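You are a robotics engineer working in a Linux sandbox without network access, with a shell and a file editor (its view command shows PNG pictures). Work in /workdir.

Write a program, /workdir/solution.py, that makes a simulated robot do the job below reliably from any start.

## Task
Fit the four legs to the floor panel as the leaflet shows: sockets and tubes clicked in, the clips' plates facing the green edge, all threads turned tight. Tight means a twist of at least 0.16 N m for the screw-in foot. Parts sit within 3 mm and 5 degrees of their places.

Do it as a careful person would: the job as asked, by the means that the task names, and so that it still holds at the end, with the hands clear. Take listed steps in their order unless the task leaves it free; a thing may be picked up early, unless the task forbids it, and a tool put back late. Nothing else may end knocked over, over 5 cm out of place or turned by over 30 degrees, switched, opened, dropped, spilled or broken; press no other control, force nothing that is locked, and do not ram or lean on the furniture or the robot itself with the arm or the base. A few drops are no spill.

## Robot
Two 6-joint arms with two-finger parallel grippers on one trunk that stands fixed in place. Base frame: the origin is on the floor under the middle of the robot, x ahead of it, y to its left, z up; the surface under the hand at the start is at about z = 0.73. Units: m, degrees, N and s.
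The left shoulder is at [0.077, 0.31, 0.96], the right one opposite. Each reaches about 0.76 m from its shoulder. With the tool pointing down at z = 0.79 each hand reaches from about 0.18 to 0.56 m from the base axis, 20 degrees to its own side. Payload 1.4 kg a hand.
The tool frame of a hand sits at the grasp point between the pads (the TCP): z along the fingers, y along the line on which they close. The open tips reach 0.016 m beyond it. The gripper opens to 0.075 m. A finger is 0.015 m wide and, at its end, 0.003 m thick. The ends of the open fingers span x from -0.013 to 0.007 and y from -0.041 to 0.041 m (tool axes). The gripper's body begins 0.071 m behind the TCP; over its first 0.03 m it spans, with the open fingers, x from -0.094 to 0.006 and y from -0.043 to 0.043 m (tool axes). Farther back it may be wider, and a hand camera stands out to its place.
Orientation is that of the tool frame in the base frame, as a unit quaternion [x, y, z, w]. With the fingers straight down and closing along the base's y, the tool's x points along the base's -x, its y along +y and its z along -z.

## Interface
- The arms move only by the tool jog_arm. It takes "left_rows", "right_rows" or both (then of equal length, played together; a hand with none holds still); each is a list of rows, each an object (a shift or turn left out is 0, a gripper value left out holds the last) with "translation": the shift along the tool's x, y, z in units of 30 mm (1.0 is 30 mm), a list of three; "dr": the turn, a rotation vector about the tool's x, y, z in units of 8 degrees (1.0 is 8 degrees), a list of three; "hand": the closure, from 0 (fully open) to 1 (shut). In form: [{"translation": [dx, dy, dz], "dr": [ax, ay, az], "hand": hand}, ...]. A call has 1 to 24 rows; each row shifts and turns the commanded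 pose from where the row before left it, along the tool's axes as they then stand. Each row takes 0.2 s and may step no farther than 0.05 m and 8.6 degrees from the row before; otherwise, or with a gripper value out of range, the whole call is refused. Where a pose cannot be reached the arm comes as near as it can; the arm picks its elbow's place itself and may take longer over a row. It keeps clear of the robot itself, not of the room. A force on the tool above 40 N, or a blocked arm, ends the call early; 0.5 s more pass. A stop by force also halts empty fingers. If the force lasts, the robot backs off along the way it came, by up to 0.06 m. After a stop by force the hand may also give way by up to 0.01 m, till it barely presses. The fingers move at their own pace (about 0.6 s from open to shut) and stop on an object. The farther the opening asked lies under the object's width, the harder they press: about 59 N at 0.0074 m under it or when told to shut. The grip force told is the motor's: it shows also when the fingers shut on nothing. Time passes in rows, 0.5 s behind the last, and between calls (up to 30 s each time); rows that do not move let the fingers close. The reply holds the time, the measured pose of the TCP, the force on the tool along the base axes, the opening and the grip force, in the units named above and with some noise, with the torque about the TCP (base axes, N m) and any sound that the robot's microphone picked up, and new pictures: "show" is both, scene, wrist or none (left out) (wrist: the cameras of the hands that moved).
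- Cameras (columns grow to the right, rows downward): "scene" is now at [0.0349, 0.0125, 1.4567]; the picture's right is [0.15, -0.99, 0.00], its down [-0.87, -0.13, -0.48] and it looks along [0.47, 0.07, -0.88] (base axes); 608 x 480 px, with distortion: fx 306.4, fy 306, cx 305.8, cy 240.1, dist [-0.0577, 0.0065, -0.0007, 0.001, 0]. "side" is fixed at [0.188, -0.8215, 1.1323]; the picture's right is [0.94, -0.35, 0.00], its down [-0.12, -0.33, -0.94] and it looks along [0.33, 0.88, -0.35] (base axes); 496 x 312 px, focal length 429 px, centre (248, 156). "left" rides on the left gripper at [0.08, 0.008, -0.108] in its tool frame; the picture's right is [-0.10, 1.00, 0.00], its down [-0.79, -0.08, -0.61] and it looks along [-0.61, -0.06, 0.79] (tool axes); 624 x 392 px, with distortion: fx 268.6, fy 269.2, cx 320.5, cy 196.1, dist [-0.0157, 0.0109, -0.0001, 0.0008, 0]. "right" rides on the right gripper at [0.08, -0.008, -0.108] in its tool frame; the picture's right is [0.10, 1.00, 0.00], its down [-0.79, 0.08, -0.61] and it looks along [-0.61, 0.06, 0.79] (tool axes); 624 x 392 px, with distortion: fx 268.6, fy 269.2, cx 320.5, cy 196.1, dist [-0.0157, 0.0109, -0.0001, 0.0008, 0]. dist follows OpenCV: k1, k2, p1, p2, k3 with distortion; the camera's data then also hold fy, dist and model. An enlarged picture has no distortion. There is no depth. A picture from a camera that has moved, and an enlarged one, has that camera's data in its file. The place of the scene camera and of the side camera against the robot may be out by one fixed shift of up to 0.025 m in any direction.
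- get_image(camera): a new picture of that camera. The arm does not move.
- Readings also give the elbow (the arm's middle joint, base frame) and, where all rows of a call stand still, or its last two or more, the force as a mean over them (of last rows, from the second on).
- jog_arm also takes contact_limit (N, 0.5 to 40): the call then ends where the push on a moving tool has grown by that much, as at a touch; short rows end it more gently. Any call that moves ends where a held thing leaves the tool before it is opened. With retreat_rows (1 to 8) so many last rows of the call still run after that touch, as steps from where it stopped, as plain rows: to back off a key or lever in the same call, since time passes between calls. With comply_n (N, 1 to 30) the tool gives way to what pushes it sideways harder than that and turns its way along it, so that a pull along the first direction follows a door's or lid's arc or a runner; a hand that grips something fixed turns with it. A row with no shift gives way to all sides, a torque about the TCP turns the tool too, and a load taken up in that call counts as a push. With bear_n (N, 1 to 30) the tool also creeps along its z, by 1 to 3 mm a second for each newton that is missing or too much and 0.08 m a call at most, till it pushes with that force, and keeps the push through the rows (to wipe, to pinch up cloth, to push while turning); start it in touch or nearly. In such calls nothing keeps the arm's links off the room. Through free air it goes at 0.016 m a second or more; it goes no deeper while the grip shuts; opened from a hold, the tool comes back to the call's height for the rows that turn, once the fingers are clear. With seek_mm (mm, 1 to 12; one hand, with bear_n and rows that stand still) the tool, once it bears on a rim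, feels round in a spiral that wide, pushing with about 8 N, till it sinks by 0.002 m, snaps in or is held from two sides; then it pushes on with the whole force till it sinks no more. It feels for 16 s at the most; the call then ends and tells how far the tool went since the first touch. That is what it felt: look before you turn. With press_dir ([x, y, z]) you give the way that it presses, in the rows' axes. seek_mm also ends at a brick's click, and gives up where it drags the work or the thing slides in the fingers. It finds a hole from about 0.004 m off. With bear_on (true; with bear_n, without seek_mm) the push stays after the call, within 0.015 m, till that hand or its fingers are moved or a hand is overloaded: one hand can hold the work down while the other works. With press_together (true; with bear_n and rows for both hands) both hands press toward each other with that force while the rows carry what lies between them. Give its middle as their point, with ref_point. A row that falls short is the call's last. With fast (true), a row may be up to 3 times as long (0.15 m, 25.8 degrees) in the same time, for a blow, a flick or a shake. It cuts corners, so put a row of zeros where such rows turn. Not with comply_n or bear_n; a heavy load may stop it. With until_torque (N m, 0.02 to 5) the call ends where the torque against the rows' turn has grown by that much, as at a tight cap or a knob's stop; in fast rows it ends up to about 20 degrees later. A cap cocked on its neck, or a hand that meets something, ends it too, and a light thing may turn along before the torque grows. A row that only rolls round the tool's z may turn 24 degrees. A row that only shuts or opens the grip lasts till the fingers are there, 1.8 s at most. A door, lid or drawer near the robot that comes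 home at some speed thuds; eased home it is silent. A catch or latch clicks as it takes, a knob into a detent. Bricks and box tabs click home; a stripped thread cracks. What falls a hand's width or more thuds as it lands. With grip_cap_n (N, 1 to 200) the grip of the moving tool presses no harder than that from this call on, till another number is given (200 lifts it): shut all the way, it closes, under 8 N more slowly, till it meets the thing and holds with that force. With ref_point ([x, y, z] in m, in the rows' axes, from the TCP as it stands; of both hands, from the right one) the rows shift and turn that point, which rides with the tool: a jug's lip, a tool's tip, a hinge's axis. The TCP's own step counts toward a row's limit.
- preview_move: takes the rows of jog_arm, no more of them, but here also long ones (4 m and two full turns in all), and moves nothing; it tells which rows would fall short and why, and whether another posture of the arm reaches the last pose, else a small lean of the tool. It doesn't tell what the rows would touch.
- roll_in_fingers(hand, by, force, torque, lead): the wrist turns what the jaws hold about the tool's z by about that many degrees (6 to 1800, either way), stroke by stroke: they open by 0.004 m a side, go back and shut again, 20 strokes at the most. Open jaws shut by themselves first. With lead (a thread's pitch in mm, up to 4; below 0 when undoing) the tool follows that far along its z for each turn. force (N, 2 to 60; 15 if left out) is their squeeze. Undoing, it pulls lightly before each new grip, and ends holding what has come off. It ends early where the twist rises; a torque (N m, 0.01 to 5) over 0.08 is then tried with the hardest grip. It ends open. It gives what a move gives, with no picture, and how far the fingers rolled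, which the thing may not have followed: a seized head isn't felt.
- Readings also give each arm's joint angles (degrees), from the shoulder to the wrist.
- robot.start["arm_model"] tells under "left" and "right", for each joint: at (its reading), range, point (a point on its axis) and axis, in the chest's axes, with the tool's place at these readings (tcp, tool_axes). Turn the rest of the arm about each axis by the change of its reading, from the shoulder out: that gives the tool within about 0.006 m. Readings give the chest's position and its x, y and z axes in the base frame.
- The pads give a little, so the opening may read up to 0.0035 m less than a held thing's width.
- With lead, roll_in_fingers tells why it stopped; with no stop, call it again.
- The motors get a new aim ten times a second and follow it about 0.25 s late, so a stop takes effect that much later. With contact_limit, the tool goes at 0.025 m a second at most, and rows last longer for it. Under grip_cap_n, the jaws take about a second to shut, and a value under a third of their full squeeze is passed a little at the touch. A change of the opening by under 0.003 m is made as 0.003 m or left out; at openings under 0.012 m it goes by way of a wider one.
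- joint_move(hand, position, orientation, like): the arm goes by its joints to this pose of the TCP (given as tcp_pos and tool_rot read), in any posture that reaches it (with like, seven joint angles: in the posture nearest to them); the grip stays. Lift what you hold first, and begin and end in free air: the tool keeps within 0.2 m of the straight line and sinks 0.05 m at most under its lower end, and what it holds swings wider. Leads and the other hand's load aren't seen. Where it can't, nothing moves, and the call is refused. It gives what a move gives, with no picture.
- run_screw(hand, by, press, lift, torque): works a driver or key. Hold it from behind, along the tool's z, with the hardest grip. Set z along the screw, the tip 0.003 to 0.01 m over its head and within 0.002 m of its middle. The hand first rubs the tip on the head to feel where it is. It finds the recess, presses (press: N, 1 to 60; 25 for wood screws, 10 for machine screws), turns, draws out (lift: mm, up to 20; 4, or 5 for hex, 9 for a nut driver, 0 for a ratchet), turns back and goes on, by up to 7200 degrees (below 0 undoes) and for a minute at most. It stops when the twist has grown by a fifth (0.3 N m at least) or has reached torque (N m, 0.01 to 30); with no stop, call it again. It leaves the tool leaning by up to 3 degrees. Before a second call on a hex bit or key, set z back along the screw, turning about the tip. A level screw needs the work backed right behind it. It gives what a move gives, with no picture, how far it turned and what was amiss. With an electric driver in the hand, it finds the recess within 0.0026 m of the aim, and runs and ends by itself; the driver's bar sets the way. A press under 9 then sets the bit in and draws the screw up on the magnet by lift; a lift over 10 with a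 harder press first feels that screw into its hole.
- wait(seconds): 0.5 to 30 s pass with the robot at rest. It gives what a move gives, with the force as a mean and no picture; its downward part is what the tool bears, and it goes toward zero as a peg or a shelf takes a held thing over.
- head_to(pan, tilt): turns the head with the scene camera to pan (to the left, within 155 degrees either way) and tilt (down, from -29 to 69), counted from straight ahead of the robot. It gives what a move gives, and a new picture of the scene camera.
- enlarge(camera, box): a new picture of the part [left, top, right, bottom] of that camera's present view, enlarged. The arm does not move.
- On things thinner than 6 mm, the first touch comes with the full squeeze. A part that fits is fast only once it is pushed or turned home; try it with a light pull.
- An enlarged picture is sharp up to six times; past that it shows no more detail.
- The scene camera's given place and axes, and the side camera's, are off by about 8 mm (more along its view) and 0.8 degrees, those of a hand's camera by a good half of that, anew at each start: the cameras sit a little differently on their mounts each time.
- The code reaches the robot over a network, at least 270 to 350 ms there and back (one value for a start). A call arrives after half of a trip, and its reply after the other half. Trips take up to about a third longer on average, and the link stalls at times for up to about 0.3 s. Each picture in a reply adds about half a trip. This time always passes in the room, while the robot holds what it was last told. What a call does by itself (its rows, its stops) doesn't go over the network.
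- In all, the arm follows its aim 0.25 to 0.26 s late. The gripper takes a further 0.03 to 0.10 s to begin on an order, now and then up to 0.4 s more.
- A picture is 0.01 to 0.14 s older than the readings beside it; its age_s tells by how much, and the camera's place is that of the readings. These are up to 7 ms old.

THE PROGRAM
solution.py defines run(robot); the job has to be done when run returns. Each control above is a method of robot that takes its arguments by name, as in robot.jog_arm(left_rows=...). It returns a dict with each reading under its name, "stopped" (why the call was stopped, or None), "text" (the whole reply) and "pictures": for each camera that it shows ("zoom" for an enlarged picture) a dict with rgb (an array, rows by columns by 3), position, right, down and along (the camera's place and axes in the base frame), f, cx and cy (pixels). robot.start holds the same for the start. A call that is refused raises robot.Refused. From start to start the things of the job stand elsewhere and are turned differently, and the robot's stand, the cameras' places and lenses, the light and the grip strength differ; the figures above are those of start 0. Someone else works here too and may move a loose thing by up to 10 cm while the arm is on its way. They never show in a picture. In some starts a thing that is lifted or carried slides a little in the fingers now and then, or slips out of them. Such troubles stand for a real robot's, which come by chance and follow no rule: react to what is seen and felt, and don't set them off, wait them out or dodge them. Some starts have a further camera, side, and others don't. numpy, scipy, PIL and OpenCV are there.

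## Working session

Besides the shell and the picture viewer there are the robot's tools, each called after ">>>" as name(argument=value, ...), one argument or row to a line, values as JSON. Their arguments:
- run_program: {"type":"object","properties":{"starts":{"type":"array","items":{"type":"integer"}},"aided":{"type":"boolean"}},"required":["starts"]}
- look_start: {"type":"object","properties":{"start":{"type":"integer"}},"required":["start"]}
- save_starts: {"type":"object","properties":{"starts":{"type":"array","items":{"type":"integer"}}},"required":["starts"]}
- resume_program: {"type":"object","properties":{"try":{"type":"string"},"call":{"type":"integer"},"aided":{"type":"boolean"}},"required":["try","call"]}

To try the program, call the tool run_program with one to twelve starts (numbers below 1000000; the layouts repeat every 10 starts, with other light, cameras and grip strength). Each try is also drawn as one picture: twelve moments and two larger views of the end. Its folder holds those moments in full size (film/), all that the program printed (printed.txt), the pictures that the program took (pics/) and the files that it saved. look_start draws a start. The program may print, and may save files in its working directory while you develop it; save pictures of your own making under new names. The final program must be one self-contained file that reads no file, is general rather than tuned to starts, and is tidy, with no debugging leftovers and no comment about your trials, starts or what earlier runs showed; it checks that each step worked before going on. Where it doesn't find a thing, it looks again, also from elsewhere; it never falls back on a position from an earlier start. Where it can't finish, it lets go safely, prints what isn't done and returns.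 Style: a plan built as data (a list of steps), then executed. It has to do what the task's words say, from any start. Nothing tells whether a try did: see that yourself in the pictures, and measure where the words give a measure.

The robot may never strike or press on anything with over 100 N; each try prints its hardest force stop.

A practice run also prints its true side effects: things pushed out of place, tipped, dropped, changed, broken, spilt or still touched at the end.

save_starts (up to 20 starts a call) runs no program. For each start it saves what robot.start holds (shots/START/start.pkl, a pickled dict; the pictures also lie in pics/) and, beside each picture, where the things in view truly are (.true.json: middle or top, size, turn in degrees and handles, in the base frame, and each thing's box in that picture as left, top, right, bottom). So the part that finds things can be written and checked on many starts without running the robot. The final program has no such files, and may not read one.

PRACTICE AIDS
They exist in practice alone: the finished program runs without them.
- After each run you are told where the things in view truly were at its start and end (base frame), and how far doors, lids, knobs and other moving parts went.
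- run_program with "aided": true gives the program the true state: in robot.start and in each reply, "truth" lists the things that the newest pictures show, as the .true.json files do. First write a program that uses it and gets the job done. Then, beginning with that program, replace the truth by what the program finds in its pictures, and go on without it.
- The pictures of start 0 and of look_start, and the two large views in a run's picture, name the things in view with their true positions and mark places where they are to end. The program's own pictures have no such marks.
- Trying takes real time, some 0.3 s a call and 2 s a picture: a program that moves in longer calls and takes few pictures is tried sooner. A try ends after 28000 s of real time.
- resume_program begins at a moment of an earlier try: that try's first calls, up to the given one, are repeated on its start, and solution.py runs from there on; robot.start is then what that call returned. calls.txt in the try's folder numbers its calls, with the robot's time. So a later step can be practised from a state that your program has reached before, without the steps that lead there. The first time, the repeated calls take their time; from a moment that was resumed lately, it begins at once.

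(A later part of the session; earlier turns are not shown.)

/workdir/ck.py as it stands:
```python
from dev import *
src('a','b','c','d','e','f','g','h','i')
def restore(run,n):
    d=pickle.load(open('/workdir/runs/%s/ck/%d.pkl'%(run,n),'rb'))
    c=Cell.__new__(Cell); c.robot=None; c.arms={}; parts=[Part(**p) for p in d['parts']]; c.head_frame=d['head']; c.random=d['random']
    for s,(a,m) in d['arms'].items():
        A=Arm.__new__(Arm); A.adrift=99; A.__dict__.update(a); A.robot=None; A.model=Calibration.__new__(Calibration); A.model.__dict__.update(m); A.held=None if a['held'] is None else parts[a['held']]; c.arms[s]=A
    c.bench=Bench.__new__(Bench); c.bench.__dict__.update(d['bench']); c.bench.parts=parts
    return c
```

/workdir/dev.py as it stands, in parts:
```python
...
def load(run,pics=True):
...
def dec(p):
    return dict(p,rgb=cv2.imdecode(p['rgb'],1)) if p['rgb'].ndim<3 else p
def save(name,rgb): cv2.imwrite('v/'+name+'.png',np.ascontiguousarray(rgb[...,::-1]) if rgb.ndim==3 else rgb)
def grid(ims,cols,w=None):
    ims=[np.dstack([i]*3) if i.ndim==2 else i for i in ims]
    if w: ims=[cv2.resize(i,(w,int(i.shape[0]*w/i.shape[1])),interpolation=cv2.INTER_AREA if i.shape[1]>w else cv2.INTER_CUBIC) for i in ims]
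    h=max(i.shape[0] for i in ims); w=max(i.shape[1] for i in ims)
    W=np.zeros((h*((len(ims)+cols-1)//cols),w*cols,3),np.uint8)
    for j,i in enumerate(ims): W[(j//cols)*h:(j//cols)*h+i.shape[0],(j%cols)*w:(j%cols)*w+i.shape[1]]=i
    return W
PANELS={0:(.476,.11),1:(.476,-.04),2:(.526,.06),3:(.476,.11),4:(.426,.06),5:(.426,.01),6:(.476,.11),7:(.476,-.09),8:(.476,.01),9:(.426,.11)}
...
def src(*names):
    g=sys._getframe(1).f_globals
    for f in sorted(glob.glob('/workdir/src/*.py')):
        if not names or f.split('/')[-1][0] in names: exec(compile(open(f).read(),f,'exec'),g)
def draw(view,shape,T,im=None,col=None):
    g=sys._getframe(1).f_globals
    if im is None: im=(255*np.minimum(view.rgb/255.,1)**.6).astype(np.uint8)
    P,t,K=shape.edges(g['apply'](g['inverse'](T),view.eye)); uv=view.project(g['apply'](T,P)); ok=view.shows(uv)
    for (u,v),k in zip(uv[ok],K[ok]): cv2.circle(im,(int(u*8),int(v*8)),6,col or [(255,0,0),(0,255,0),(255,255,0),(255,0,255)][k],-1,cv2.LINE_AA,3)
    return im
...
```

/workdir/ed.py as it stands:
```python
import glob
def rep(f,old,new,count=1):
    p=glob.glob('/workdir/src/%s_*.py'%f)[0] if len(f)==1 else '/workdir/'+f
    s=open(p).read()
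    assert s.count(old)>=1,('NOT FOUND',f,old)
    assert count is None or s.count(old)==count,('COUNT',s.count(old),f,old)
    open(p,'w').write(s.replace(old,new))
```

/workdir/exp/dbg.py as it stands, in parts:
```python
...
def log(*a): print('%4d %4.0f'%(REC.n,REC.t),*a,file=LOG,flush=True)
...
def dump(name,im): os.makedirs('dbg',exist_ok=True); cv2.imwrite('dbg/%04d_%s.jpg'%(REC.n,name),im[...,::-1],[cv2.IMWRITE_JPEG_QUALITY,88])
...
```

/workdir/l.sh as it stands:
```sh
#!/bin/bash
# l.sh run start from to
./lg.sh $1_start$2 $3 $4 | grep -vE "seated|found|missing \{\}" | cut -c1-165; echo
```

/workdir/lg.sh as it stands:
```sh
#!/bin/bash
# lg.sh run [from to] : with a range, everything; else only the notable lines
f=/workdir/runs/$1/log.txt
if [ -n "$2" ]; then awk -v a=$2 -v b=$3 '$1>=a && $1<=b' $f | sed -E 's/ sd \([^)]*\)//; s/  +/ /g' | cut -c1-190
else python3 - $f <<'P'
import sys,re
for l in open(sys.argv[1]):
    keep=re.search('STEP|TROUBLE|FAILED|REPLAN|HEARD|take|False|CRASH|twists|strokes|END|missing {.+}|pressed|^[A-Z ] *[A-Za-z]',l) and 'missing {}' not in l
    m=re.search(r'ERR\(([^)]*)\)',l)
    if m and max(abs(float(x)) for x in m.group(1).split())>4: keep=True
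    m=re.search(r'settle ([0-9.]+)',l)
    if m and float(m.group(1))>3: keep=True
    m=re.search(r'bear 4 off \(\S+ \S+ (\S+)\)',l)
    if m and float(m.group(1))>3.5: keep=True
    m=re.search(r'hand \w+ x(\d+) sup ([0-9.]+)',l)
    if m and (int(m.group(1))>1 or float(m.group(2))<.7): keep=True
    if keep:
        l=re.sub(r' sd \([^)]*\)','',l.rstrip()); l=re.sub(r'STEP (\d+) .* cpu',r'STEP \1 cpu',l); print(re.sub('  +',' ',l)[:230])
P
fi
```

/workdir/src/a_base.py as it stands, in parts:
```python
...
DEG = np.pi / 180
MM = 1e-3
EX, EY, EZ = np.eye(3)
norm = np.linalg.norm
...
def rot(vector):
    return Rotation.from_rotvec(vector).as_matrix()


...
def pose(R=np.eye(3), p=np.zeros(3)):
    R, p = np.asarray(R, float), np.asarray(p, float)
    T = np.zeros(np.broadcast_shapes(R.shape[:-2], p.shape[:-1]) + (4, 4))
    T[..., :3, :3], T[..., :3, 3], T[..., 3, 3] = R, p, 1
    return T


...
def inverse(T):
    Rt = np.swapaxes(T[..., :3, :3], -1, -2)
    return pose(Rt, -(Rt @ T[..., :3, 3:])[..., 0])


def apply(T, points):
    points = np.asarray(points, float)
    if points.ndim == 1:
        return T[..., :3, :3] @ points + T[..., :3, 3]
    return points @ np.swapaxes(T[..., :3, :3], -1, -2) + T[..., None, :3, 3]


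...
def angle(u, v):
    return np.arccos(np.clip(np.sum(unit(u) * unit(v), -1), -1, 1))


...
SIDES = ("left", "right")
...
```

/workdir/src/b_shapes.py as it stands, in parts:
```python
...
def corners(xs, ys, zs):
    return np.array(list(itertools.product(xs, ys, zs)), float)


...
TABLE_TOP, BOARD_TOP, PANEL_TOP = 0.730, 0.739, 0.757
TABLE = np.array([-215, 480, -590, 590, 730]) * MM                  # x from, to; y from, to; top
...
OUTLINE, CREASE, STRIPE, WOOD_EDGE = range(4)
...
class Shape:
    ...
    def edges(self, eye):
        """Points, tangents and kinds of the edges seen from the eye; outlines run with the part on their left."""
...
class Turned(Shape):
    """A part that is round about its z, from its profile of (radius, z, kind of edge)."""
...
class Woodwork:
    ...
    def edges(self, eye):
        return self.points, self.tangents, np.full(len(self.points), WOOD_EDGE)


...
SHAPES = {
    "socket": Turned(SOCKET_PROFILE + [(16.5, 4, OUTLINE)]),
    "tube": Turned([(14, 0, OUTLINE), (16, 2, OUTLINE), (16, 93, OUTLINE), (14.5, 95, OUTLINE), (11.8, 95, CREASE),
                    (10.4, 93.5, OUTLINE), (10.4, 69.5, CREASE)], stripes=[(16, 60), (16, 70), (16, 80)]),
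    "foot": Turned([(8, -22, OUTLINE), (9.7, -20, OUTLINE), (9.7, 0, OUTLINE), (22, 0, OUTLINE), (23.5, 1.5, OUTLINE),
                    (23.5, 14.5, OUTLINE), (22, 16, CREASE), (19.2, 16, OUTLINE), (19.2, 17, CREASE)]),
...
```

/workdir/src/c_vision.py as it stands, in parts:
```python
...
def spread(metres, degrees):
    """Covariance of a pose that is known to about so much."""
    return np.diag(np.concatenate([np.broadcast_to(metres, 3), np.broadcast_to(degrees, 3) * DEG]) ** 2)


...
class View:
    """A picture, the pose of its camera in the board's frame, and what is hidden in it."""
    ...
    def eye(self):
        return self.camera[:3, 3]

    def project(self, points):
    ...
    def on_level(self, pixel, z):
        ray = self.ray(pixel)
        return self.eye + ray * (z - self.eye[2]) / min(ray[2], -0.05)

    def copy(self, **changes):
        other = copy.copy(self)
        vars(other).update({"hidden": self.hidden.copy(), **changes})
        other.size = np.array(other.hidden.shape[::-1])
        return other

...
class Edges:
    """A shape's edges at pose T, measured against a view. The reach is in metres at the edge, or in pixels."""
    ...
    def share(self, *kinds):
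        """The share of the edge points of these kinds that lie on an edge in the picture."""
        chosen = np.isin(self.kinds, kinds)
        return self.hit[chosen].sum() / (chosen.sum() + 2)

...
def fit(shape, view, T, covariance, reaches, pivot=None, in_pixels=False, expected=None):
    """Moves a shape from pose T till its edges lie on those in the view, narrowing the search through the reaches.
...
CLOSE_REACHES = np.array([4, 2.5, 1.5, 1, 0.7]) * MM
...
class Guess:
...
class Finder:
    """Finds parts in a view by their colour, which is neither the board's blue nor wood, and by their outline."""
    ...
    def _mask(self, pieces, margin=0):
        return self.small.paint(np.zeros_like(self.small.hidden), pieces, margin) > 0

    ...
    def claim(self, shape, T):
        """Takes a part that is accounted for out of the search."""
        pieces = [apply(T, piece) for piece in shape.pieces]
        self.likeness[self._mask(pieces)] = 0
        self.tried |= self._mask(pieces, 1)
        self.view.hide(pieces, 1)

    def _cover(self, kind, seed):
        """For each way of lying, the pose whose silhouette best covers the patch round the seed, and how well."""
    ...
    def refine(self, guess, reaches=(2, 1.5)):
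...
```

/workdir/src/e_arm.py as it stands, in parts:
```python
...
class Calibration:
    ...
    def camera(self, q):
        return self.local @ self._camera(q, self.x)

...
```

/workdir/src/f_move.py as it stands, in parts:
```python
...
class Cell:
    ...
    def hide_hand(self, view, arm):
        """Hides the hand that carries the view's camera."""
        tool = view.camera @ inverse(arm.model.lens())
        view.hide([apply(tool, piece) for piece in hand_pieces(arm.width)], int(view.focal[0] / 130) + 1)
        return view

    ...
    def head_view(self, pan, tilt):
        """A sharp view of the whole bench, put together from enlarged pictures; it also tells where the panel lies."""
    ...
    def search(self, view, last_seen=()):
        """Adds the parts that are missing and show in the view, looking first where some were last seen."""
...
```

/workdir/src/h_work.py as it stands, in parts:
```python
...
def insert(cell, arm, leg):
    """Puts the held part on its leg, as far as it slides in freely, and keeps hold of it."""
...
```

```bash
cd /workdir && export OMP_NUM_THREADS=1 OPENBLAS_NUM_THREADS=1 && cat > cache.py <<'E'
# cache.py run... : saves the close views (sight/hand) and wrist/head searches of runs to data/close_RUN.pkl
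from dev import *
KINDS={'leg socket':'socket','leg tube':'tube','plinth clip':'clip','screw-in foot':'foot'}
for run in sys.argv[1:]:
    s=int(run.split('start')[1])%10; O=np.array([PANELS[s][0]-.001,PANELS[s][1],0]); out=[]; pic=None; tr=None
    for n,nm,k,r in load(run,False):
        if r.get('truth') and r.get('pictures'): tr=r['truth']
        if nm=='enlarge': pic=r['pictures']['zoom']
        if nm=='note' and k['tag'] in('sight','hand'):
            out.append(dict(r,tag=k['tag'],n=n,run=run,pic=pic,truth=[(np.array(t['centre'])-O,t.get('tilt'),t['yaw']) for t in tr or [] if KINDS.get(t['name'])==r['kind']]))
    pickle.dump(out,open('data/close_%s.pkl'%run,'wb')); print(run,len(out))
E
python cache.py 025_start5{1,2,4,5,6,7,8,9}
cat > close.py <<'E'
from dev import *
src('a','b','c','d')
def views(kind,tag=None):
    for f in sorted(glob.glob('data/close_*.pkl')):
        for r in pickle.load(open(f,'rb')):
            if r['kind']==kind and tag in(None,r['tag']):
                v=View(dec(r['pic']),r['camera']); v.hidden=np.unpackbits(r['hidden'])[:v.hidden.size].reshape(v.hidden.shape); yield r,v
E
cat > /tmp/q3.py <<'E'
import sys; sys.path.insert(0,'/workdir')
from close import *
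A=SHAPES['foot']
B=Turned([(8, -22, CREASE), (9.7, -20, OUTLINE), (9.7, 0, OUTLINE), (22, 0, CREASE), (23.5, 1.5, OUTLINE),(23.5, 14.5, OUTLINE), (22, 16, CREASE), (19.2, 16, OUTLINE), (19.2, 17, CREASE)])
ims=[]
for r,v in views('foot'):
    T=r['pose']; eye=apply(inverse(T),v.eye)
    if eye[2]>0.0: continue
    doubt=spread([0.003, 0.003, 0.002], [3, 3, 10]); out=[]
    for S in (A,B):
        f=fit(S,v,T,doubt,CLOSE_REACHES); out.append('%.2f/%d c%.2f t%.1f'%(f.edges.support,len(f.edges.hit),f.edges.share(CREASE),angle(f.pose[:3,2],EZ)/DEG))
    m=apply(T,A.middle); t=min(r['truth'],key=lambda t:norm(t[0]-m))
    print(r['run'],r['n'],r['tag'],'view %d'%(angle(eye,-EZ)/DEG),*out,t[1] if r['tag']=='sight' else '',sep=' | '); ims.append(draw(v,B,f.pose))
save('a',grid(ims[:12],4,470))
E
python /tmp/q3.py
```

```text
025_start51 64
025_start52 58
025_start54 53
025_start55 54
025_start56 72
025_start57 58
025_start58 56
025_start59 59
025_start51 | 761 | sight | view 29 | 0.75/69 c0.62 t158.4 | 0.60/103 c0.49 t158.3 | 180
025_start51 | 771 | hand | view 22 | 0.76/19 c0.00 t59.6 | 0.70/44 c0.55 t62.9 | 
025_start51 | 821 | sight | view 76 | 0.83/80 c0.50 t178.6 | 0.76/102 c0.46 t178.9 | 180
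025_start51 | 829 | hand | view 82 | 0.95/61 c0.25 t51.9 | 0.96/76 c0.83 t51.7 | 
025_start52 | 831 | sight | view 30 | 0.88/66 c0.50 t89.6 | 0.91/98 c0.83 t89.3 | 90
025_start52 | 839 | hand | view 22 | 0.78/21 c0.00 t59.8 | 0.86/40 c0.90 t60.4 | 
025_start54 | 660 | sight | view 60 | 0.98/95 c0.75 t176.9 | 0.88/120 c0.55 t176.4 | 180
025_start54 | 671 | hand | view 73 | 0.96/76 c0.50 t42.9 | 0.94/99 c0.78 t43.2 | 
025_start56 | 600 | sight | view 89 | 0.82/72 c0.80 t61.1 | 0.84/77 c0.87 t60.8 | 59
025_start56 | 609 | hand | view 82 | 0.74/64 c0.00 t114.3 | 0.74/78 c0.61 t112.9 | 
025_start56 | 616 | hand | view 81 | 0.78/62 c0.33 t113.3 | 0.73/76 c0.82 t113.4 | 
025_start56 | 625 | hand | view 81 | 0.91/62 c0.50 t113.3 | 0.91/74 c0.81 t113.2 | 
025_start56 | 630 | hand | view 81 | 0.95/61 c0.50 t113.5 | 0.91/74 c0.69 t113.3 | 
025_start56 | 636 | hand | view 81 | 0.92/60 c0.50 t113.2 | 0.89/73 c0.75 t113.1 | 
025_start56 | 640 | hand | view 81 | 0.92/60 c0.50 t113.1 | 0.92/72 c0.81 t113.0 | 
025_start56 | 646 | hand | view 80 | 0.95/60 c0.50 t112.9 | 0.92/72 c0.81 t112.9 | 
025_start56 | 651 | hand | view 80 | 0.90/60 c0.50 t113.2 | 0.91/72 c0.81 t113.0 | 
025_start56 | 658 | hand | view 80 | 0.89/60 c0.50 t112.7 | 0.92/72 c0.88 t112.7 | 
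025_start56 | 664 | hand | view 80 | 0.92/62 c0.50 t112.8 | 0.85/73 c0.67 t112.8 | 
025_start56 | 867 | sight | view 69 | 0.91/95 c0.60 t177.1 | 0.83/119 c0.55 t176.8 | 180
025_start56 | 876 | hand | view 80 | 0.96/67 c0.50 t50.6 | 0.95/82 c0.83 t50.4 | 
025_start58 | 715 | sight | view 68 | 0.89/93 c0.83 t176.3 | 0.81/116 c0.66 t176.1 | 180
025_start58 | 724 | hand | view 82 | 0.79/69 c0.00 t53.8 | 0.79/85 c0.84 t50.7 | 
```

```bash
cd /workdir && export OMP_NUM_THREADS=1 OPENBLAS_NUM_THREADS=1 && python - <<'E'
from ed import rep
rep('b','''Turned([(8, -22, OUTLINE), (9.7, -20, OUTLINE), (9.7, 0, OUTLINE), (22, 0, OUTLINE), (23.5, 1.5, OUTLINE),''','''Turned([(8, -22, CREASE), (9.7, -20, OUTLINE), (9.7, 0, OUTLINE), (22, 0, CREASE), (23.5, 1.5, OUTLINE),''')
E
cat > ws.py <<'E'
# wrist searches replayed: ws(run, n of the failed sight) -> cell, view
from ck import *
import os
LOGS={}
def ws(run,n):
    if run not in LOGS: LOGS.clear(); LOGS[run]=load(run,False)
    L=LOGS[run]; c=restore(run,max(k for k in (int(f[:-4]) for f in os.listdir('runs/%s/ck'%run)) if k<=n))
    note=[r for m,nm,k,r in L if m==n and nm=='note'][0]
    side,r=[(s,r) for m,nm,k,r in L if m<=n and nm!='note' for s in SIDES if s in r['pictures']][-1]
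    arm=c.arms[side]; arm.width=r[side+'_width']
    return c,c.hide_hand(View(dec(r['pictures'][side]),note['camera']),arm),note
E
cat > /tmp/q4.py <<'E'
import sys; sys.path.insert(0,'/workdir')
from ws import *
ims=[]
for n in (640,759,784,803):
    c,v,note=ws('025_start51',n)
    c.bench.parts=[p for p in c.bench.parts if p.state!='loose']
    f=Finder(v.copy(),c.bench.panel)
    for p in c.bench.parts:
        if (p.middle-v.eye)@v.camera[:3,2]>0.05: f.claim(p.shape,p.pose)
    like=f.likeness.copy(); gs=f.search(); im=None
    print(n,[(g.kind,(apply(g.pose,SHAPES[g.kind].middle)*1e3).round(),round(angle(g.pose[:3,2],EZ)/DEG),round(g.score,2)) for g in gs])
    im=np.uint8(v.rgb)
    for g in gs: im=draw(v,SHAPES[g.kind],g.pose,im)
    ims+=[im,np.uint8(127+127*like)]
save('a',grid(ims,4,470))
E
python /tmp/q4.py
```

```text
640 [('foot', array([-114., -427.,  758.]), 180, np.float64(0.68)), ('foot', array([ -39., -297.,  769.]), 60, np.float64(0.55))]
759 [('foot', array([-115., -427.,  759.]), 179, np.float64(0.73))]
784 []
803 []
```

View /workdir/v/a.png

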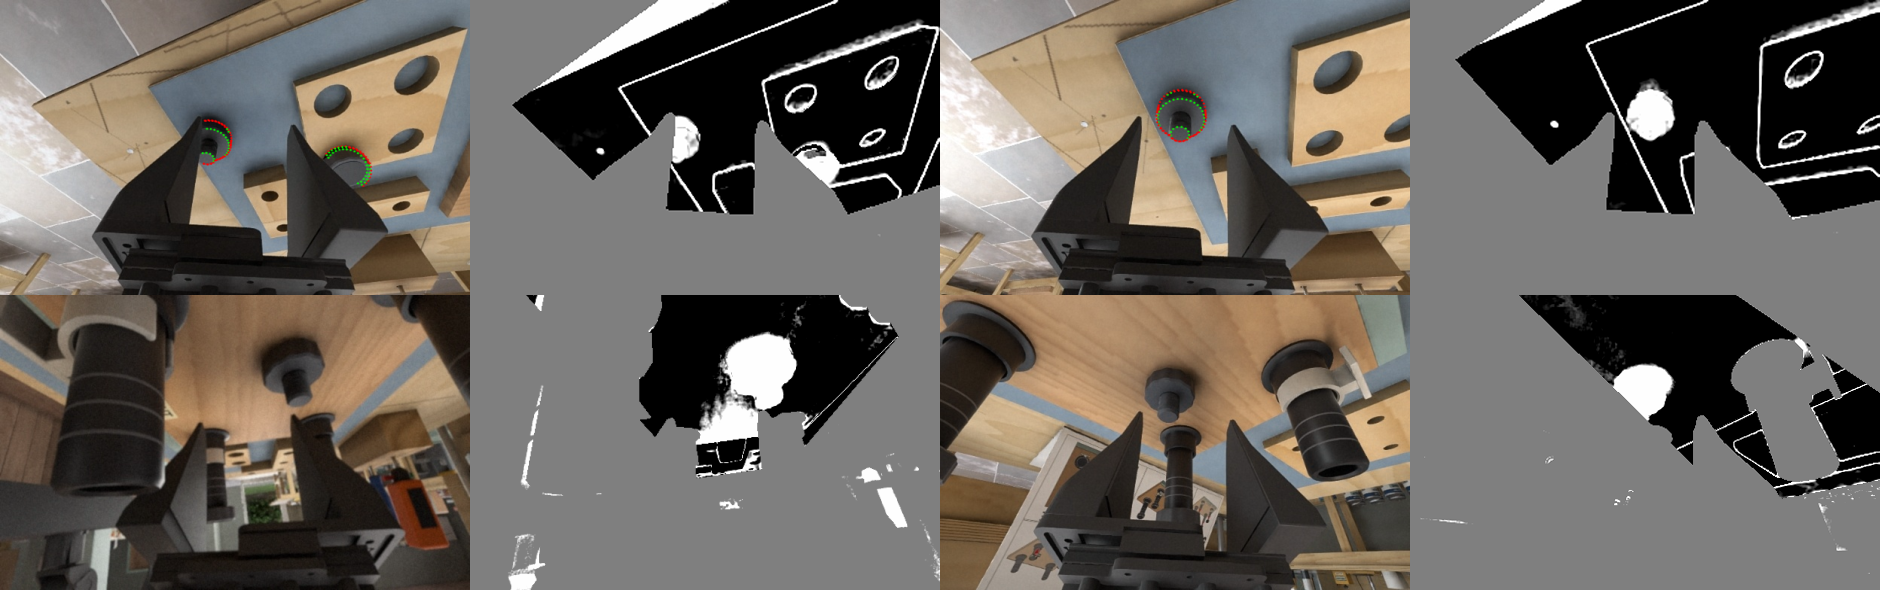

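```bash
cd /workdir && export OMP_NUM_THREADS=1 OPENBLAS_NUM_THREADS=1 && python - <<'E'
from ed import rep
rep('c','''    def on_level(self, pixel, z):
        ray = self.ray(pixel)
        return self.eye + ray * (z - self.eye[2]) / min(ray[2], -0.05)
''','''    def on_level(self, pixels, z):
        rays = self.ray(pixels)
        return self.eye + rays * (z - self.eye[2]) / np.minimum(rays[..., 2:], -0.05)
''')
rep('c','''        self.zone = self._mask([corners((TABLE[0] + 0.003, 0.232), (TABLE[2] + 0.004, TABLE[3] - 0.004), [TABLE_TOP])])
''','''        x, y, _ = small.on_level(np.moveaxis(np.indices(small.size), 0, -1), TABLE_TOP).T
        self.zone = (x > TABLE[0] + 0.003) & (x < 0.232) & (abs(y) < TABLE[3] - 0.004)
''')
E
python /tmp/q4.py
cat >> ws.py <<'E'
class Replay:
    def __init__(s,L,n): s.it=iter([(nm,r) for m,nm,k,r in L if m>=n and nm!='note'])
    def __getattr__(s,name):
        def f(**k):
            nm,r=next(s.it); assert nm==name,(nm,name); return dict(r,pictures={c:dec(p) for c,p in r['pictures'].items()})
        return f
def hs(run,n):
    """the head view whose last call is n"""
    if run not in LOGS: LOGS.clear(); LOGS[run]=load(run,False)
    L=LOGS[run]; c=restore(run,min(k for k in (int(f[:-4]) for f in os.listdir('runs/%s/ck'%run)) if k>=n))
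    m,k=[(m,k) for m,nm,k,r in L if nm=='head_to' and m<=n][-1]; c.robot=Replay(L,m)
    return c,c.head_view(**k)
E
cat > /tmp/q5.py <<'E'
import sys; sys.path.insert(0,'/workdir')
from ws import *
for n in (800,818):
    c,v=hs('025_start51',n)
    c.bench.parts=[p for p in c.bench.parts if p.state!='loose']; c.search(v)
    print(n,[(g.kind,(g.middle*1e3).round(),round(angle(g.pose[:3,2],EZ)/DEG)) for g in c.bench.parts if g.state=='loose'])
E
python /tmp/q5.py; python det.py 0123456789 2>&1 | cut -c1-200 | tail -22
```

```text
640 [('foot', array([-114., -427.,  758.]), 180, np.float64(0.68)), ('foot', array([ -39., -297.,  769.]), 60, np.float64(0.55))]
759 [('foot', array([-115., -427.,  759.]), 179, np.float64(0.73))]
784 []
803 []
800 [('foot', array([ 11.,  34., 775.]), 1)]
818 [('foot', array([ 11.,  34., 775.]), 1)]
0 14 15.6s sup 0.73 0.99 [-0.1  0. ] s0.88 f0.83 t0.83 s0.86 s0.88 f0.82 s0.87 f0.89 f0.82 t0.85 t0.74 t0.77 c0.88 c0.85
1 14 12.0s sup 0.71 0.99 [-0.1 -0.1] s0.94 f0.88 s0.96 s0.99 s0.88 f0.78 f0.91 t0.69 f0.78 t0.82 t0.80 t0.79 c0.82 c0.87
2 14 12.0s sup 0.75 0.99 [0.  0.1] s0.92 f0.86 f0.85 t0.91 t0.73 s0.87 s0.85 t0.76 s0.85 f0.79 t0.66 c0.82 c0.85 f0.83
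3 14 12.0s sup 0.67 0.99 [-0.2  0. ] s0.83 s1.01 f0.84 f0.81 f0.79 f0.81 t0.90 t0.85 s0.88 t0.87 s0.98 t0.70 c0.78 c0.82
4 14 15.4s sup 0.66 0.99 [-0. -0.] f0.91 f0.91 s0.85 t0.74 s0.86 s0.95 f0.91 s0.91 f0.83 t0.71 t0.78 t0.79 c0.85 c0.86
5 14 12.9s sup 0.82 0.99 [ 0.1 -0.1] s0.87 f0.95 f0.72 f0.90 s0.96 t0.77 s0.88 f0.86 s0.92 t0.78 t0.85 t0.79 c0.87 c0.82
6 14 12.7s sup 0.73 0.99 [-0.  -0.1] s0.90 f0.83 s0.97 s0.98 
   BAD foot/screw-in foot [3. 0. 0.] t55+6 0.74
   t0.84 f0.91 t0.85 t0.78 s0.85 t0.77 f0.66 c0.87 c0.84
7 14 10.1s sup 0.72 0.99 [-0.  -0.1] f0.88 f0.86 s0.96 s0.84 s0.89 f0.80 t0.79 t0.65 t0.83 s0.89 f0.83 t0.85 c0.83 c0.86
8 14 11.9s sup 0.70 0.99 [ 0.2 -0. ] s0.81 s0.97 t0.81 f0.81 t0.75 t0.75 f0.91 f0.88 f0.89 s0.86 t0.83 s0.83 c0.88 c0.70
9 14 12.2s sup 0.73 0.99 [ 0. -0.] s0.92 f0.92 f0.87 f0.75 s0.75 s0.89 t0.87 s0.88 f0.86 t0.80 t0.79 t0.81 c0.77 c0.89
```

```bash
cd /workdir && export OMP_NUM_THREADS=1 OPENBLAS_NUM_THREADS=1 && cat > /tmp/q5.py <<'E'
import sys; sys.path.insert(0,'/workdir')
from ws import *
c,v=hs('025_start51',800)
f=Finder(v.copy(),c.bench.panel)
for p in c.bench.parts:
    if p.state!='loose': f.claim(p.shape,p.pose)
S=SHAPES['foot']; T=pose(rot(EX*np.pi),[.025,.034,.774])
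g=f.refine(Guess('foot',T,True)); print(g.score,apply(g.pose,S.middle))
old=Finder.refine
def spy(s,guess,*a):
    r=old(s,guess,*a); e=Edges(s.view,SHAPES[r.kind],r.pose,MM); print(r.kind,round(angle(guess.pose[:3,2],EZ)/DEG),'cover %.2f align %.2f ->'%(guess.cover,guess.score),round(angle(r.pose[:3,2],EZ)/DEG),'%.2f o%.2f c%.2f'%(r.score,e.share(OUTLINE),e.share(CREASE))); return r
Finder.refine=spy
u=f.small.project(np.array([.025,.034,.776])).astype(int)
like=f.likeness.copy()
gs=sorted((g for kind in SHAPES for g in f._cover(kind,u)),key=lambda g:-g.cover); print([(g.kind[0],round(angle(g.pose[:3,2],EZ)/DEG),round(g.cover,2)) for g in gs[:40]])
gs=f.search()
u0=v.project(np.array([.025,.034,.776])).astype(int); cr=lambda im,u,h:im[u[1]-h:u[1]+h,u[0]-h:u[0]+h]
k=f.small.focal[0]/v.focal[0]
save('a',grid([cr(np.uint8(255*(v.rgb/255)**.6),u0,90),cr(draw(v,S,g.pose),u0,90),cr(draw(v,S,gs[0].pose),u0,90),cr(np.uint8(127+127*like),u,int(90*k))],4,400))
E
python /tmp/q5.py
```

```text
0.852306332986257 [0.0266 0.0339 0.7752]
[('f', 50, 1.45), ('f', 18, 1.44), ('f', 50, 1.43), ('f', 35, 1.43), ('f', 35, 1.41), ('f', 63, 1.41), ('f', 18, 1.41), ('f', 50, 1.4), ('f', 18, 1.39), ('f', 35, 1.39), ('f', 0, 1.35), ('f', 35, 1.34), ('f', 63, 1.34), ('f', 35, 1.34), ('f', 50, 1.34), ('f', 160, 1.32), ('f', 63, 1.32), ('f', 18, 1.32), ('s', 26, 1.32), ('f', 63, 1.32), ('s', 80, 1.31), ('s', 109, 1.31), ('f', 160, 1.31), ('f', 50, 1.31), ('f', 18, 1.3), ('s', 109, 1.3), ('s', 109, 1.29), ('s', 109, 1.29), ('s', 80, 1.29), ('s', 26, 1.29), ('f', 63, 1.29), ('f', 160, 1.28), ('s', 13, 1.28), ('s', 26, 1.28), ('s', 13, 1.28), ('s', 26, 1.28), ('s', 26, 1.27), ('s', 45, 1.27), ('f', 180, 1.27), ('s', 109, 1.27)]
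foot 18 cover 1.45 align 2.19 -> 22 0.58 o0.56 c0.30
foot 18 cover 1.43 align 2.17 -> 19 0.62 o0.56 c0.36
foot 0 cover 1.36 align 2.17 -> 1 0.72 o0.75 c0.35
foot 18 cover 1.40 align 2.16 -> 20 0.63 o0.61 c0.33
foot 35 cover 1.44 align 2.14 -> 37 0.56 o0.43 c0.40
foot 35 cover 1.40 align 2.13 -> 36 0.61 o0.57 c0.29
foot 50 cover 1.44 align 2.13 -> 55 0.65 o0.64 c0.26
foot 1 cover 1.36 align 0.00 -> 2 0.68 o0.71 c0.35
foot 1 cover 1.36 align 0.00 -> 1 0.68 o0.71 c0.35
```

View /workdir/v/a.png

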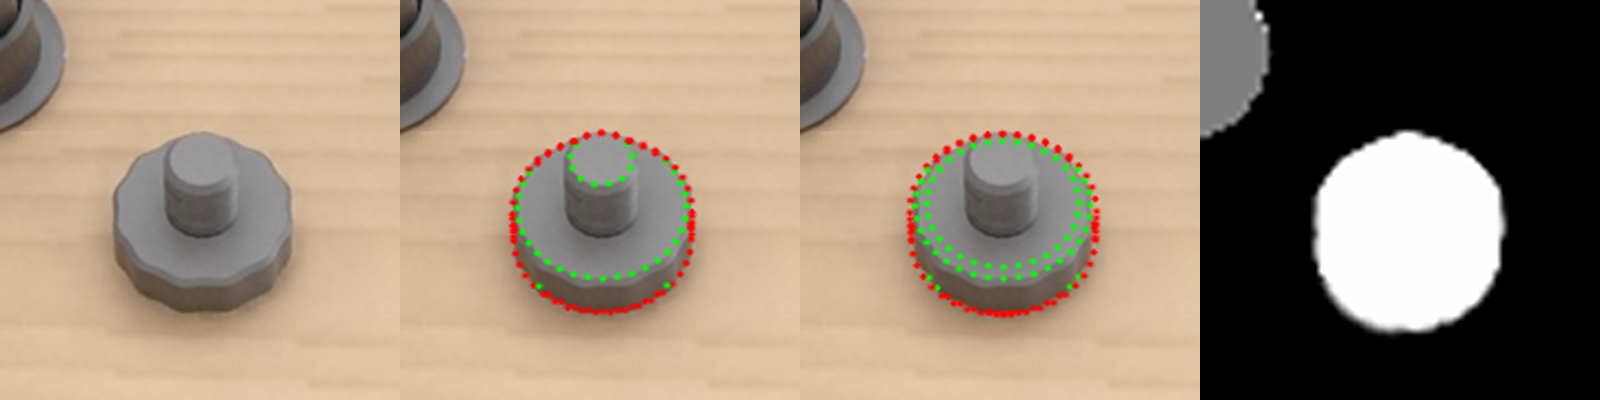

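```bash
cd /workdir && export OMP_NUM_THREADS=1 OPENBLAS_NUM_THREADS=1 && python - <<'E'
from ed import rep
rep('c','''        guesses = [g for g in guesses[:7] if g.score > guesses[0].score - 0.25]
''','''        guesses = [g for i, g in enumerate(guesses) if g.score > guesses[0].score - 0.25
                   and (i < 7 or (g.kind != "clip" and abs(g.pose[2, 2]) > 0.99))]
''')
E
python /tmp/q5.py | tail -5;  python /tmp/q4.py; ./l.sh 025 56 596 680 | cut -c1-170
```

```text
foot 35 cover 1.40 align 2.13 -> 36 0.61 o0.57 c0.29
foot 50 cover 1.44 align 2.13 -> 55 0.65 o0.64 c0.26
foot 180 cover 1.30 align 2.05 -> 180 0.84 o0.80 c0.60
foot 180 cover 1.30 align 0.00 -> 180 0.80 o0.80 c0.60
foot 180 cover 1.30 align 0.00 -> 180 0.80 o0.80 c0.60
640 [('foot', array([ -44., -294.,  757.]), 0, np.float64(0.58)), ('foot', array([-114., -427.,  758.]), 180, np.float64(0.68))]
759 [('foot', array([-115., -427.,  759.]), 179, np.float64(0.73))]
784 []
803 []
 599 1195 fix r OK x1 0.93/27 0.00/0 surprise (1.8 1.9 0.6|0.3 -0.1 0.2) panel (0.1 -0.2) 0.1
 600 1195 sight foot True x1 sup 0.81/72 o0.79 c0.80 slide 1.7 moved (0.3 -1.9 -0.6|-3.5 -1.0 -1.6) ERR(0.6 0.3 0.3) tilt 61.3/59
 604 1202 settle 2.9 in 1 q3 75
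 605 1204 shut w 0.0464 off (-1.0 3.4 -1.5|-0.7 -0.3 0.1)
 609 1214 hand foot x1 sup 0.81/62 o0.81 c0.00 moved (-3.9 -0.1 3.0|0.6 -4.5 -1.7) w 0.0464 ERR(7.5 0.1 1.3) tilt 4.1/2
 609 1214 fix r OK x1 0.88/48 0.00/0 surprise (1.5 -4.4 -3.3|0.0 0.9 1.7) panel (-0.1 -0.1) 0.2
 614 1222 settle 0.4 in 4 q3 48
 616 1223 hand foot x50 sup 0.80/62 o0.79 c0.33 moved (0.7 -0.1 -1.8|0.1 1.1 -0.2) w 0.0462 ERR(5.1 -4.6 -1.9) tilt 0.5/0
 616 1223 fix r OK x1 0.90/67 0.00/0 surprise (-1.1 -4.9 1.5|0.1 -0.1 -0.0) panel (-0.2 0.2) 0.2
 620 1230 settle 0.3 in 4 q3 46
 622 1234 bear 4 off (-0.2 5.6 11.6) turn 1.7 F [-1.2, -1.5, 8.6] 
 623 1236 bear 0 off (0.7 1.7 1.6) turn 0.4 F [-0.7, -0.9, -4.5] 
 625 1238 hand foot x50 sup 0.92/60 o0.92 c0.50 moved (-0.1 1.6 0.4|-0.6 0.1 1.5) w 0.046 ERR(2.1 -5.1 1.4) tilt 2.0/1
 625 1238 fix r OK x1 0.96/46 0.00/0 surprise (1.8 -1.6 -2.1|-0.1 0.2 0.1) panel (-0.4 0.2) 0.3
 628 1243 settle 0.5 in 2 q3 48
 630 1244 hand foot x1 sup 0.90/61 o0.90 c0.50 moved (0.3 0.2 -0.4|-0.1 -0.1 0.3) w 0.046 ERR(3.2 -4.4 -1.9) tilt 1.1/1
 630 1244 fix r OK x1 0.86/64 0.00/0 surprise (0.9 -1.7 1.0|0.1 0.0 -0.0) panel (-0.6 0.3) 0.3
 631 1247 settle 0.4 in 1 q3 48
 633 1250 bear 4 off (0.9 4.0 10.0) turn 1.7 F [-2.0, -3.2, 7.3] 
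 634 1253 bear 0 off (1.2 0.1 4.6) turn 0.5 F [1.7, 1.1, -2.8] 
 636 1254 hand foot x1 sup 0.92/60 o0.92 c0.50 moved (-0.0 -0.1 0.0|-0.1 0.1 0.3) w 0.046 ERR(4.8 -4.9 0.6) tilt 0.4/1
 636 1254 fix r OK x1 0.85/52 0.00/0 surprise (0.3 0.1 -1.3|0.0 0.3 0.2) panel (-0.7 0.3) 0.3
 638 1258 settle 0.3 in 1 q3 48
 640 1259 hand foot x1 sup 0.94/60 o0.93 c0.50 moved (0.1 -0.2 -0.1|0.0 0.1 -0.0) w 0.046 ERR(3.9 -4.8 -2.1) tilt 0.7/1
 640 1259 fix r OK x1 0.89/64 0.00/0 surprise (-0.1 0.1 1.2|0.0 0.0 0.2) panel (-0.9 0.3) 0.3
 641 1262 settle 0.3 in 1 q3 48
 643 1265 bear 4 off (-1.6 4.5 9.8) turn 1.3 F [-1.7, -1.6, 8.8] 
 644 1268 bear 0 off (-1.1 1.3 1.8) turn 0.5 F [2.5, 1.4, -2.8] 
 646 1270 hand foot x1 sup 0.95/60 o0.95 c0.50 moved (-0.1 -0.1 0.1|-0.1 0.2 0.1) w 0.046 ERR(2.1 -1.8 -0.3) tilt 0.6/1
 646 1270 fix r OK x1 0.97/58 0.00/0 surprise (-2.1 2.1 -1.0|-0.1 -0.3 -0.8) panel (-0.9 0.2) 0.3
 649 1274 settle 0.3 in 2 q3 50
 651 1276 hand foot x1 sup 0.92/60 o0.92 c0.50 moved (0.1 -0.1 -0.0|-0.0 -0.1 0.1) w 0.0459 ERR(2.4 -1.5 -2.2) tilt 0.5/0
 651 1276 fix r OK x1 0.97/66 0.00/0 surprise (-1.4 0.3 1.8|0.1 0.0 0.1) panel (-1.0 0.2) 0.3
 653 1279 settle 0.4 in 2 q3 50
 655 1283 bear 4 off (2.2 3.1 10.5) turn 1.4 F [-3.7, -2.7, 7.6] 
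 656 1285 bear 0 off (1.6 0.1 2.8) turn 0.3 F [-0.1, 2.1, -3.4] 
 658 1287 hand foot x1 sup 0.92/60 o0.92 c0.50 moved (-0.1 -0.1 0.1|-0.1 0.2 0.1) w 0.0459 ERR(2.5 -1.5 -1.2) tilt 0.2/0
 658 1287 fix r OK x1 0.96/51 0.00/0 surprise (-0.1 -0.2 0.1|0.2 0.1 0.3) panel (-1.1 0.2) 0.4
 662 1294 settle 0.6 in 3 q3 48
 664 1295 hand foot x1 sup 0.81/60 o0.80 c0.50 moved (0.2 0.1 -0.3|-0.0 -0.1 0.0) w 0.0459 ERR(1.6 -1.0 0.6) tilt 0.8/0
 664 1295 fix r OK x1 0.97/66 0.00/0 surprise (-1.8 2.4 -1.5|-0.3 -0.2 -0.5) panel (-1.2 0.1) 0.4
 667 1300 settle 0.2 in 3 q3 48
 669 1304 bear 4 off (0.2 -2.2 -3.3) turn 0.4 F [0.5, -0.6, 9.7] 
 673 1311 strokes left lean 20 115
 677 1329 fix l OK x1 0.89/95 0.93/39 surprise (-2.4 2.3 1.1|0.0 -0.4 0.3) panel (-0.2 -0.2) 0.2
 678 1329 sight foot True x1 sup 0.74/123 o0.82 c0.62 slide 0.0 moved (-2.3 0.3 2.9|-0.0 -0.0 0.0) ERR(-3.7 1.4 1.2) tilt 0.0/0
```

```bash
cd /workdir && export OMP_NUM_THREADS=1 OPENBLAS_NUM_THREADS=1 && cat > /tmp/q6.py <<'E'
import sys; sys.path.insert(0,'/workdir')
from ws import *
L=load('025_start56',False); ims=[]
for n in (609,616,664):
    side,r=[(s,r) for m,nm,k,r in L if m<=n and nm!='note' for s in SIDES if s in r['pictures']][-1]
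    ims.append(dec(r['pictures'][side])['rgb']); print(side,r[side+'_joint angles'],r[side+'_tcp_pos'])
save('a',grid(ims,3,624))
E
python /tmp/q6.py; ./l.sh 025 56 590 600 | cut -c1-170 | grep -v twists
```

```text
right [46.6, 62.4, 0.0, 52.8, -3.5, 92.1, 0.3] [0.5505, 0.2109, 0.9024]
right [46.6, 64.9, 0.0, 47.8, 1.5, 93.1, 1.4] [0.5531, 0.2094, 0.8934]
right [46.2, 65.5, 0.0, 48.2, -0.4, 91.8, -0.5] [0.5571, 0.2098, 0.8911]
 594 1178 STEP 13 screw in the foot of leg 2 till it is tight cpu 34 rss 273
 594 1178 move cost 20 to leg
 594 1178 take foot (101.3 -474.8 749.1) t65 right h9 lean 70
 599 1195 fix r OK x1 0.93/27 0.00/0 surprise (1.8 1.9 0.6|0.3 -0.1 0.2) panel (0.1 -0.2) 0.1
 600 1195 sight foot True x1 sup 0.81/72 o0.79 c0.80 slide 1.7 moved (0.3 -1.9 -0.6|-3.5 -1.0 -1.6) ERR(0.6 0.3 0.3) tilt 61.3/59
```

View /workdir/v/a.png

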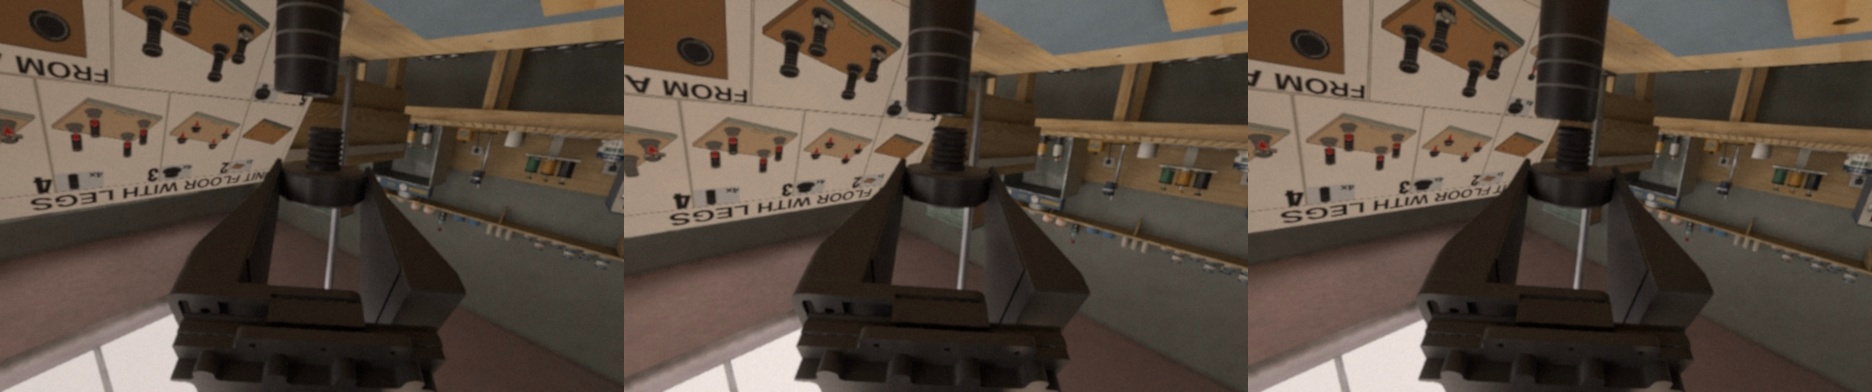

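```bash
cd /workdir && cat > ins.py <<'E'
import glob,re,collections
D=collections.defaultdict(list)
for f in sorted(glob.glob('runs/02[0245-9]_*/log.txt')+glob.glob('runs/03*/log.txt')):
    cur=None;toleg=False
    for l in open(f):
        if 'move cost' in l: toleg='to leg' in l; cur=None
        m=re.search(r'take (\w+) .* lean (-?\d+)',l)
        if m and toleg: cur=[0,0,f[5:16].replace('_start','/').strip('/'),l.split()[0]]; D[m[1],int(m[2])].append(cur); toleg=False
        if cur is not None:
            if 'bear 4' in l: cur[0]+=1
            if 'FAILED' in l: cur[1]+=1
            if 'STEP' in l or 'TROUBLE' in l: cur=None
for k in sorted(D):
    v=[c for c in D[k] if c[0]]
    if v: print(k,len(v),'tries',''.join(str(c[0]) for c in v if c[0]>1) or '-','blind',sum(c[1]>1 for c in v))
E
python ins.py
```

```text
('clip', -22) 3 tries - blind 0
('clip', 32) 41 tries - blind 0
('clip', 46) 5 tries - blind 0
('foot', -60) 2 tries - blind 0
('foot', -35) 2 tries - blind 0
('foot', -15) 2 tries - blind 0
('foot', -5) 2 tries - blind 0
('foot', 0) 11 tries - blind 0
('foot', 5) 3 tries - blind 0
('foot', 10) 1 tries - blind 0
('foot', 15) 4 tries - blind 0
('foot', 20) 11 tries 2 blind 0
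('foot', 25) 11 tries - blind 0
('foot', 30) 2 tries - blind 0
('foot', 35) 12 tries - blind 0
('foot', 40) 8 tries - blind 0
('foot', 45) 13 tries 22 blind 0
('foot', 50) 5 tries 2 blind 0
('foot', 55) 3 tries - blind 0
('foot', 60) 1 tries - blind 0
('foot', 70) 2 tries 5 blind 0
('socket', -15) 2 tries - blind 0
('socket', -10) 2 tries - blind 0
('socket', -5) 4 tries - blind 0
('socket', 0) 9 tries - blind 0
('socket', 5) 11 tries 5 blind 0
('socket', 10) 5 tries - blind 0
('socket', 15) 13 tries 22 blind 0
('socket', 20) 13 tries - blind 0
('socket', 25) 4 tries - blind 0
('socket', 30) 26 tries 2 blind 0
('socket', 35) 15 tries 452222 blind 0
('tube', -60) 13 tries - blind 0
('tube', -50) 2 tries 6 blind 0
('tube', -40) 5 tries 2652 blind 0
('tube', -35) 4 tries 6 blind 0
('tube', 0) 2 tries - blind 0
('tube', 5) 4 tries - blind 0
('tube', 10) 1 tries - blind 0
('tube', 15) 2 tries - blind 0
('tube', 20) 9 tries - blind 0
('tube', 25) 2 tries - blind 0
('tube', 30) 4 tries 3 blind 0
('tube', 35) 1 tries - blind 0
('tube', 45) 11 tries 42 blind 0
('tube', 50) 5 tries - blind 0
('tube', 55) 9 tries - blind 0
('tube', 60) 8 tries - blind 1
('tube', 70) 25 tries 3 blind 8
```

```bash
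cd /workdir && cat >> ins.py <<'E'
for k in sorted(D):
    for c in D[k]:
        if c[0]>1: print(k,c,end='; ')
E
python ins.py | tail -1
```

```text
('foot', 20) [2, 0, '024/45', '436']; ('foot', 45) [2, 0, '020/12', '371']; ('foot', 45) [2, 0, '024/42', '408']; ('foot', 50) [2, 0, '025/56', '883']; ('foot', 70) [5, 0, '025/56', '594']; ('socket', 5) [5, 0, '020/13', '77']; ('socket', 15) [2, 0, '022/15', '74']; ('socket', 15) [2, 0, '024/45', '81']; ('socket', 30) [2, 0, '020/10', '22']; ('socket', 35) [4, 0, '022/16', '109']; ('socket', 35) [5, 0, '022/17', '78']; ('socket', 35) [2, 0, '024/46', '111']; ('socket', 35) [2, 0, '024/47', '81']; ('socket', 35) [2, 0, '025/56', '106']; ('socket', 35) [2, 0, '025/58', '103']; ('tube', -50) [6, 0, '024/46', '240']; ('tube', -40) [2, 0, '020/10', '227']; ('tube', -40) [6, 0, '022/18', '202']; ('tube', -40) [5, 0, '022/34', '272']; ('tube', -40) [2, 0, '024/40', '160']; ('tube', -35) [6, 0, '022/15', '315']; ('tube', 30) [3, 0, '020/10', '150']; ('tube', 45) [4, 0, '022/17', '349']; ('tube', 45) [2, 0, '025/57', '274']; ('tube', 70) [3, 6, '025/51', '170']; 
```

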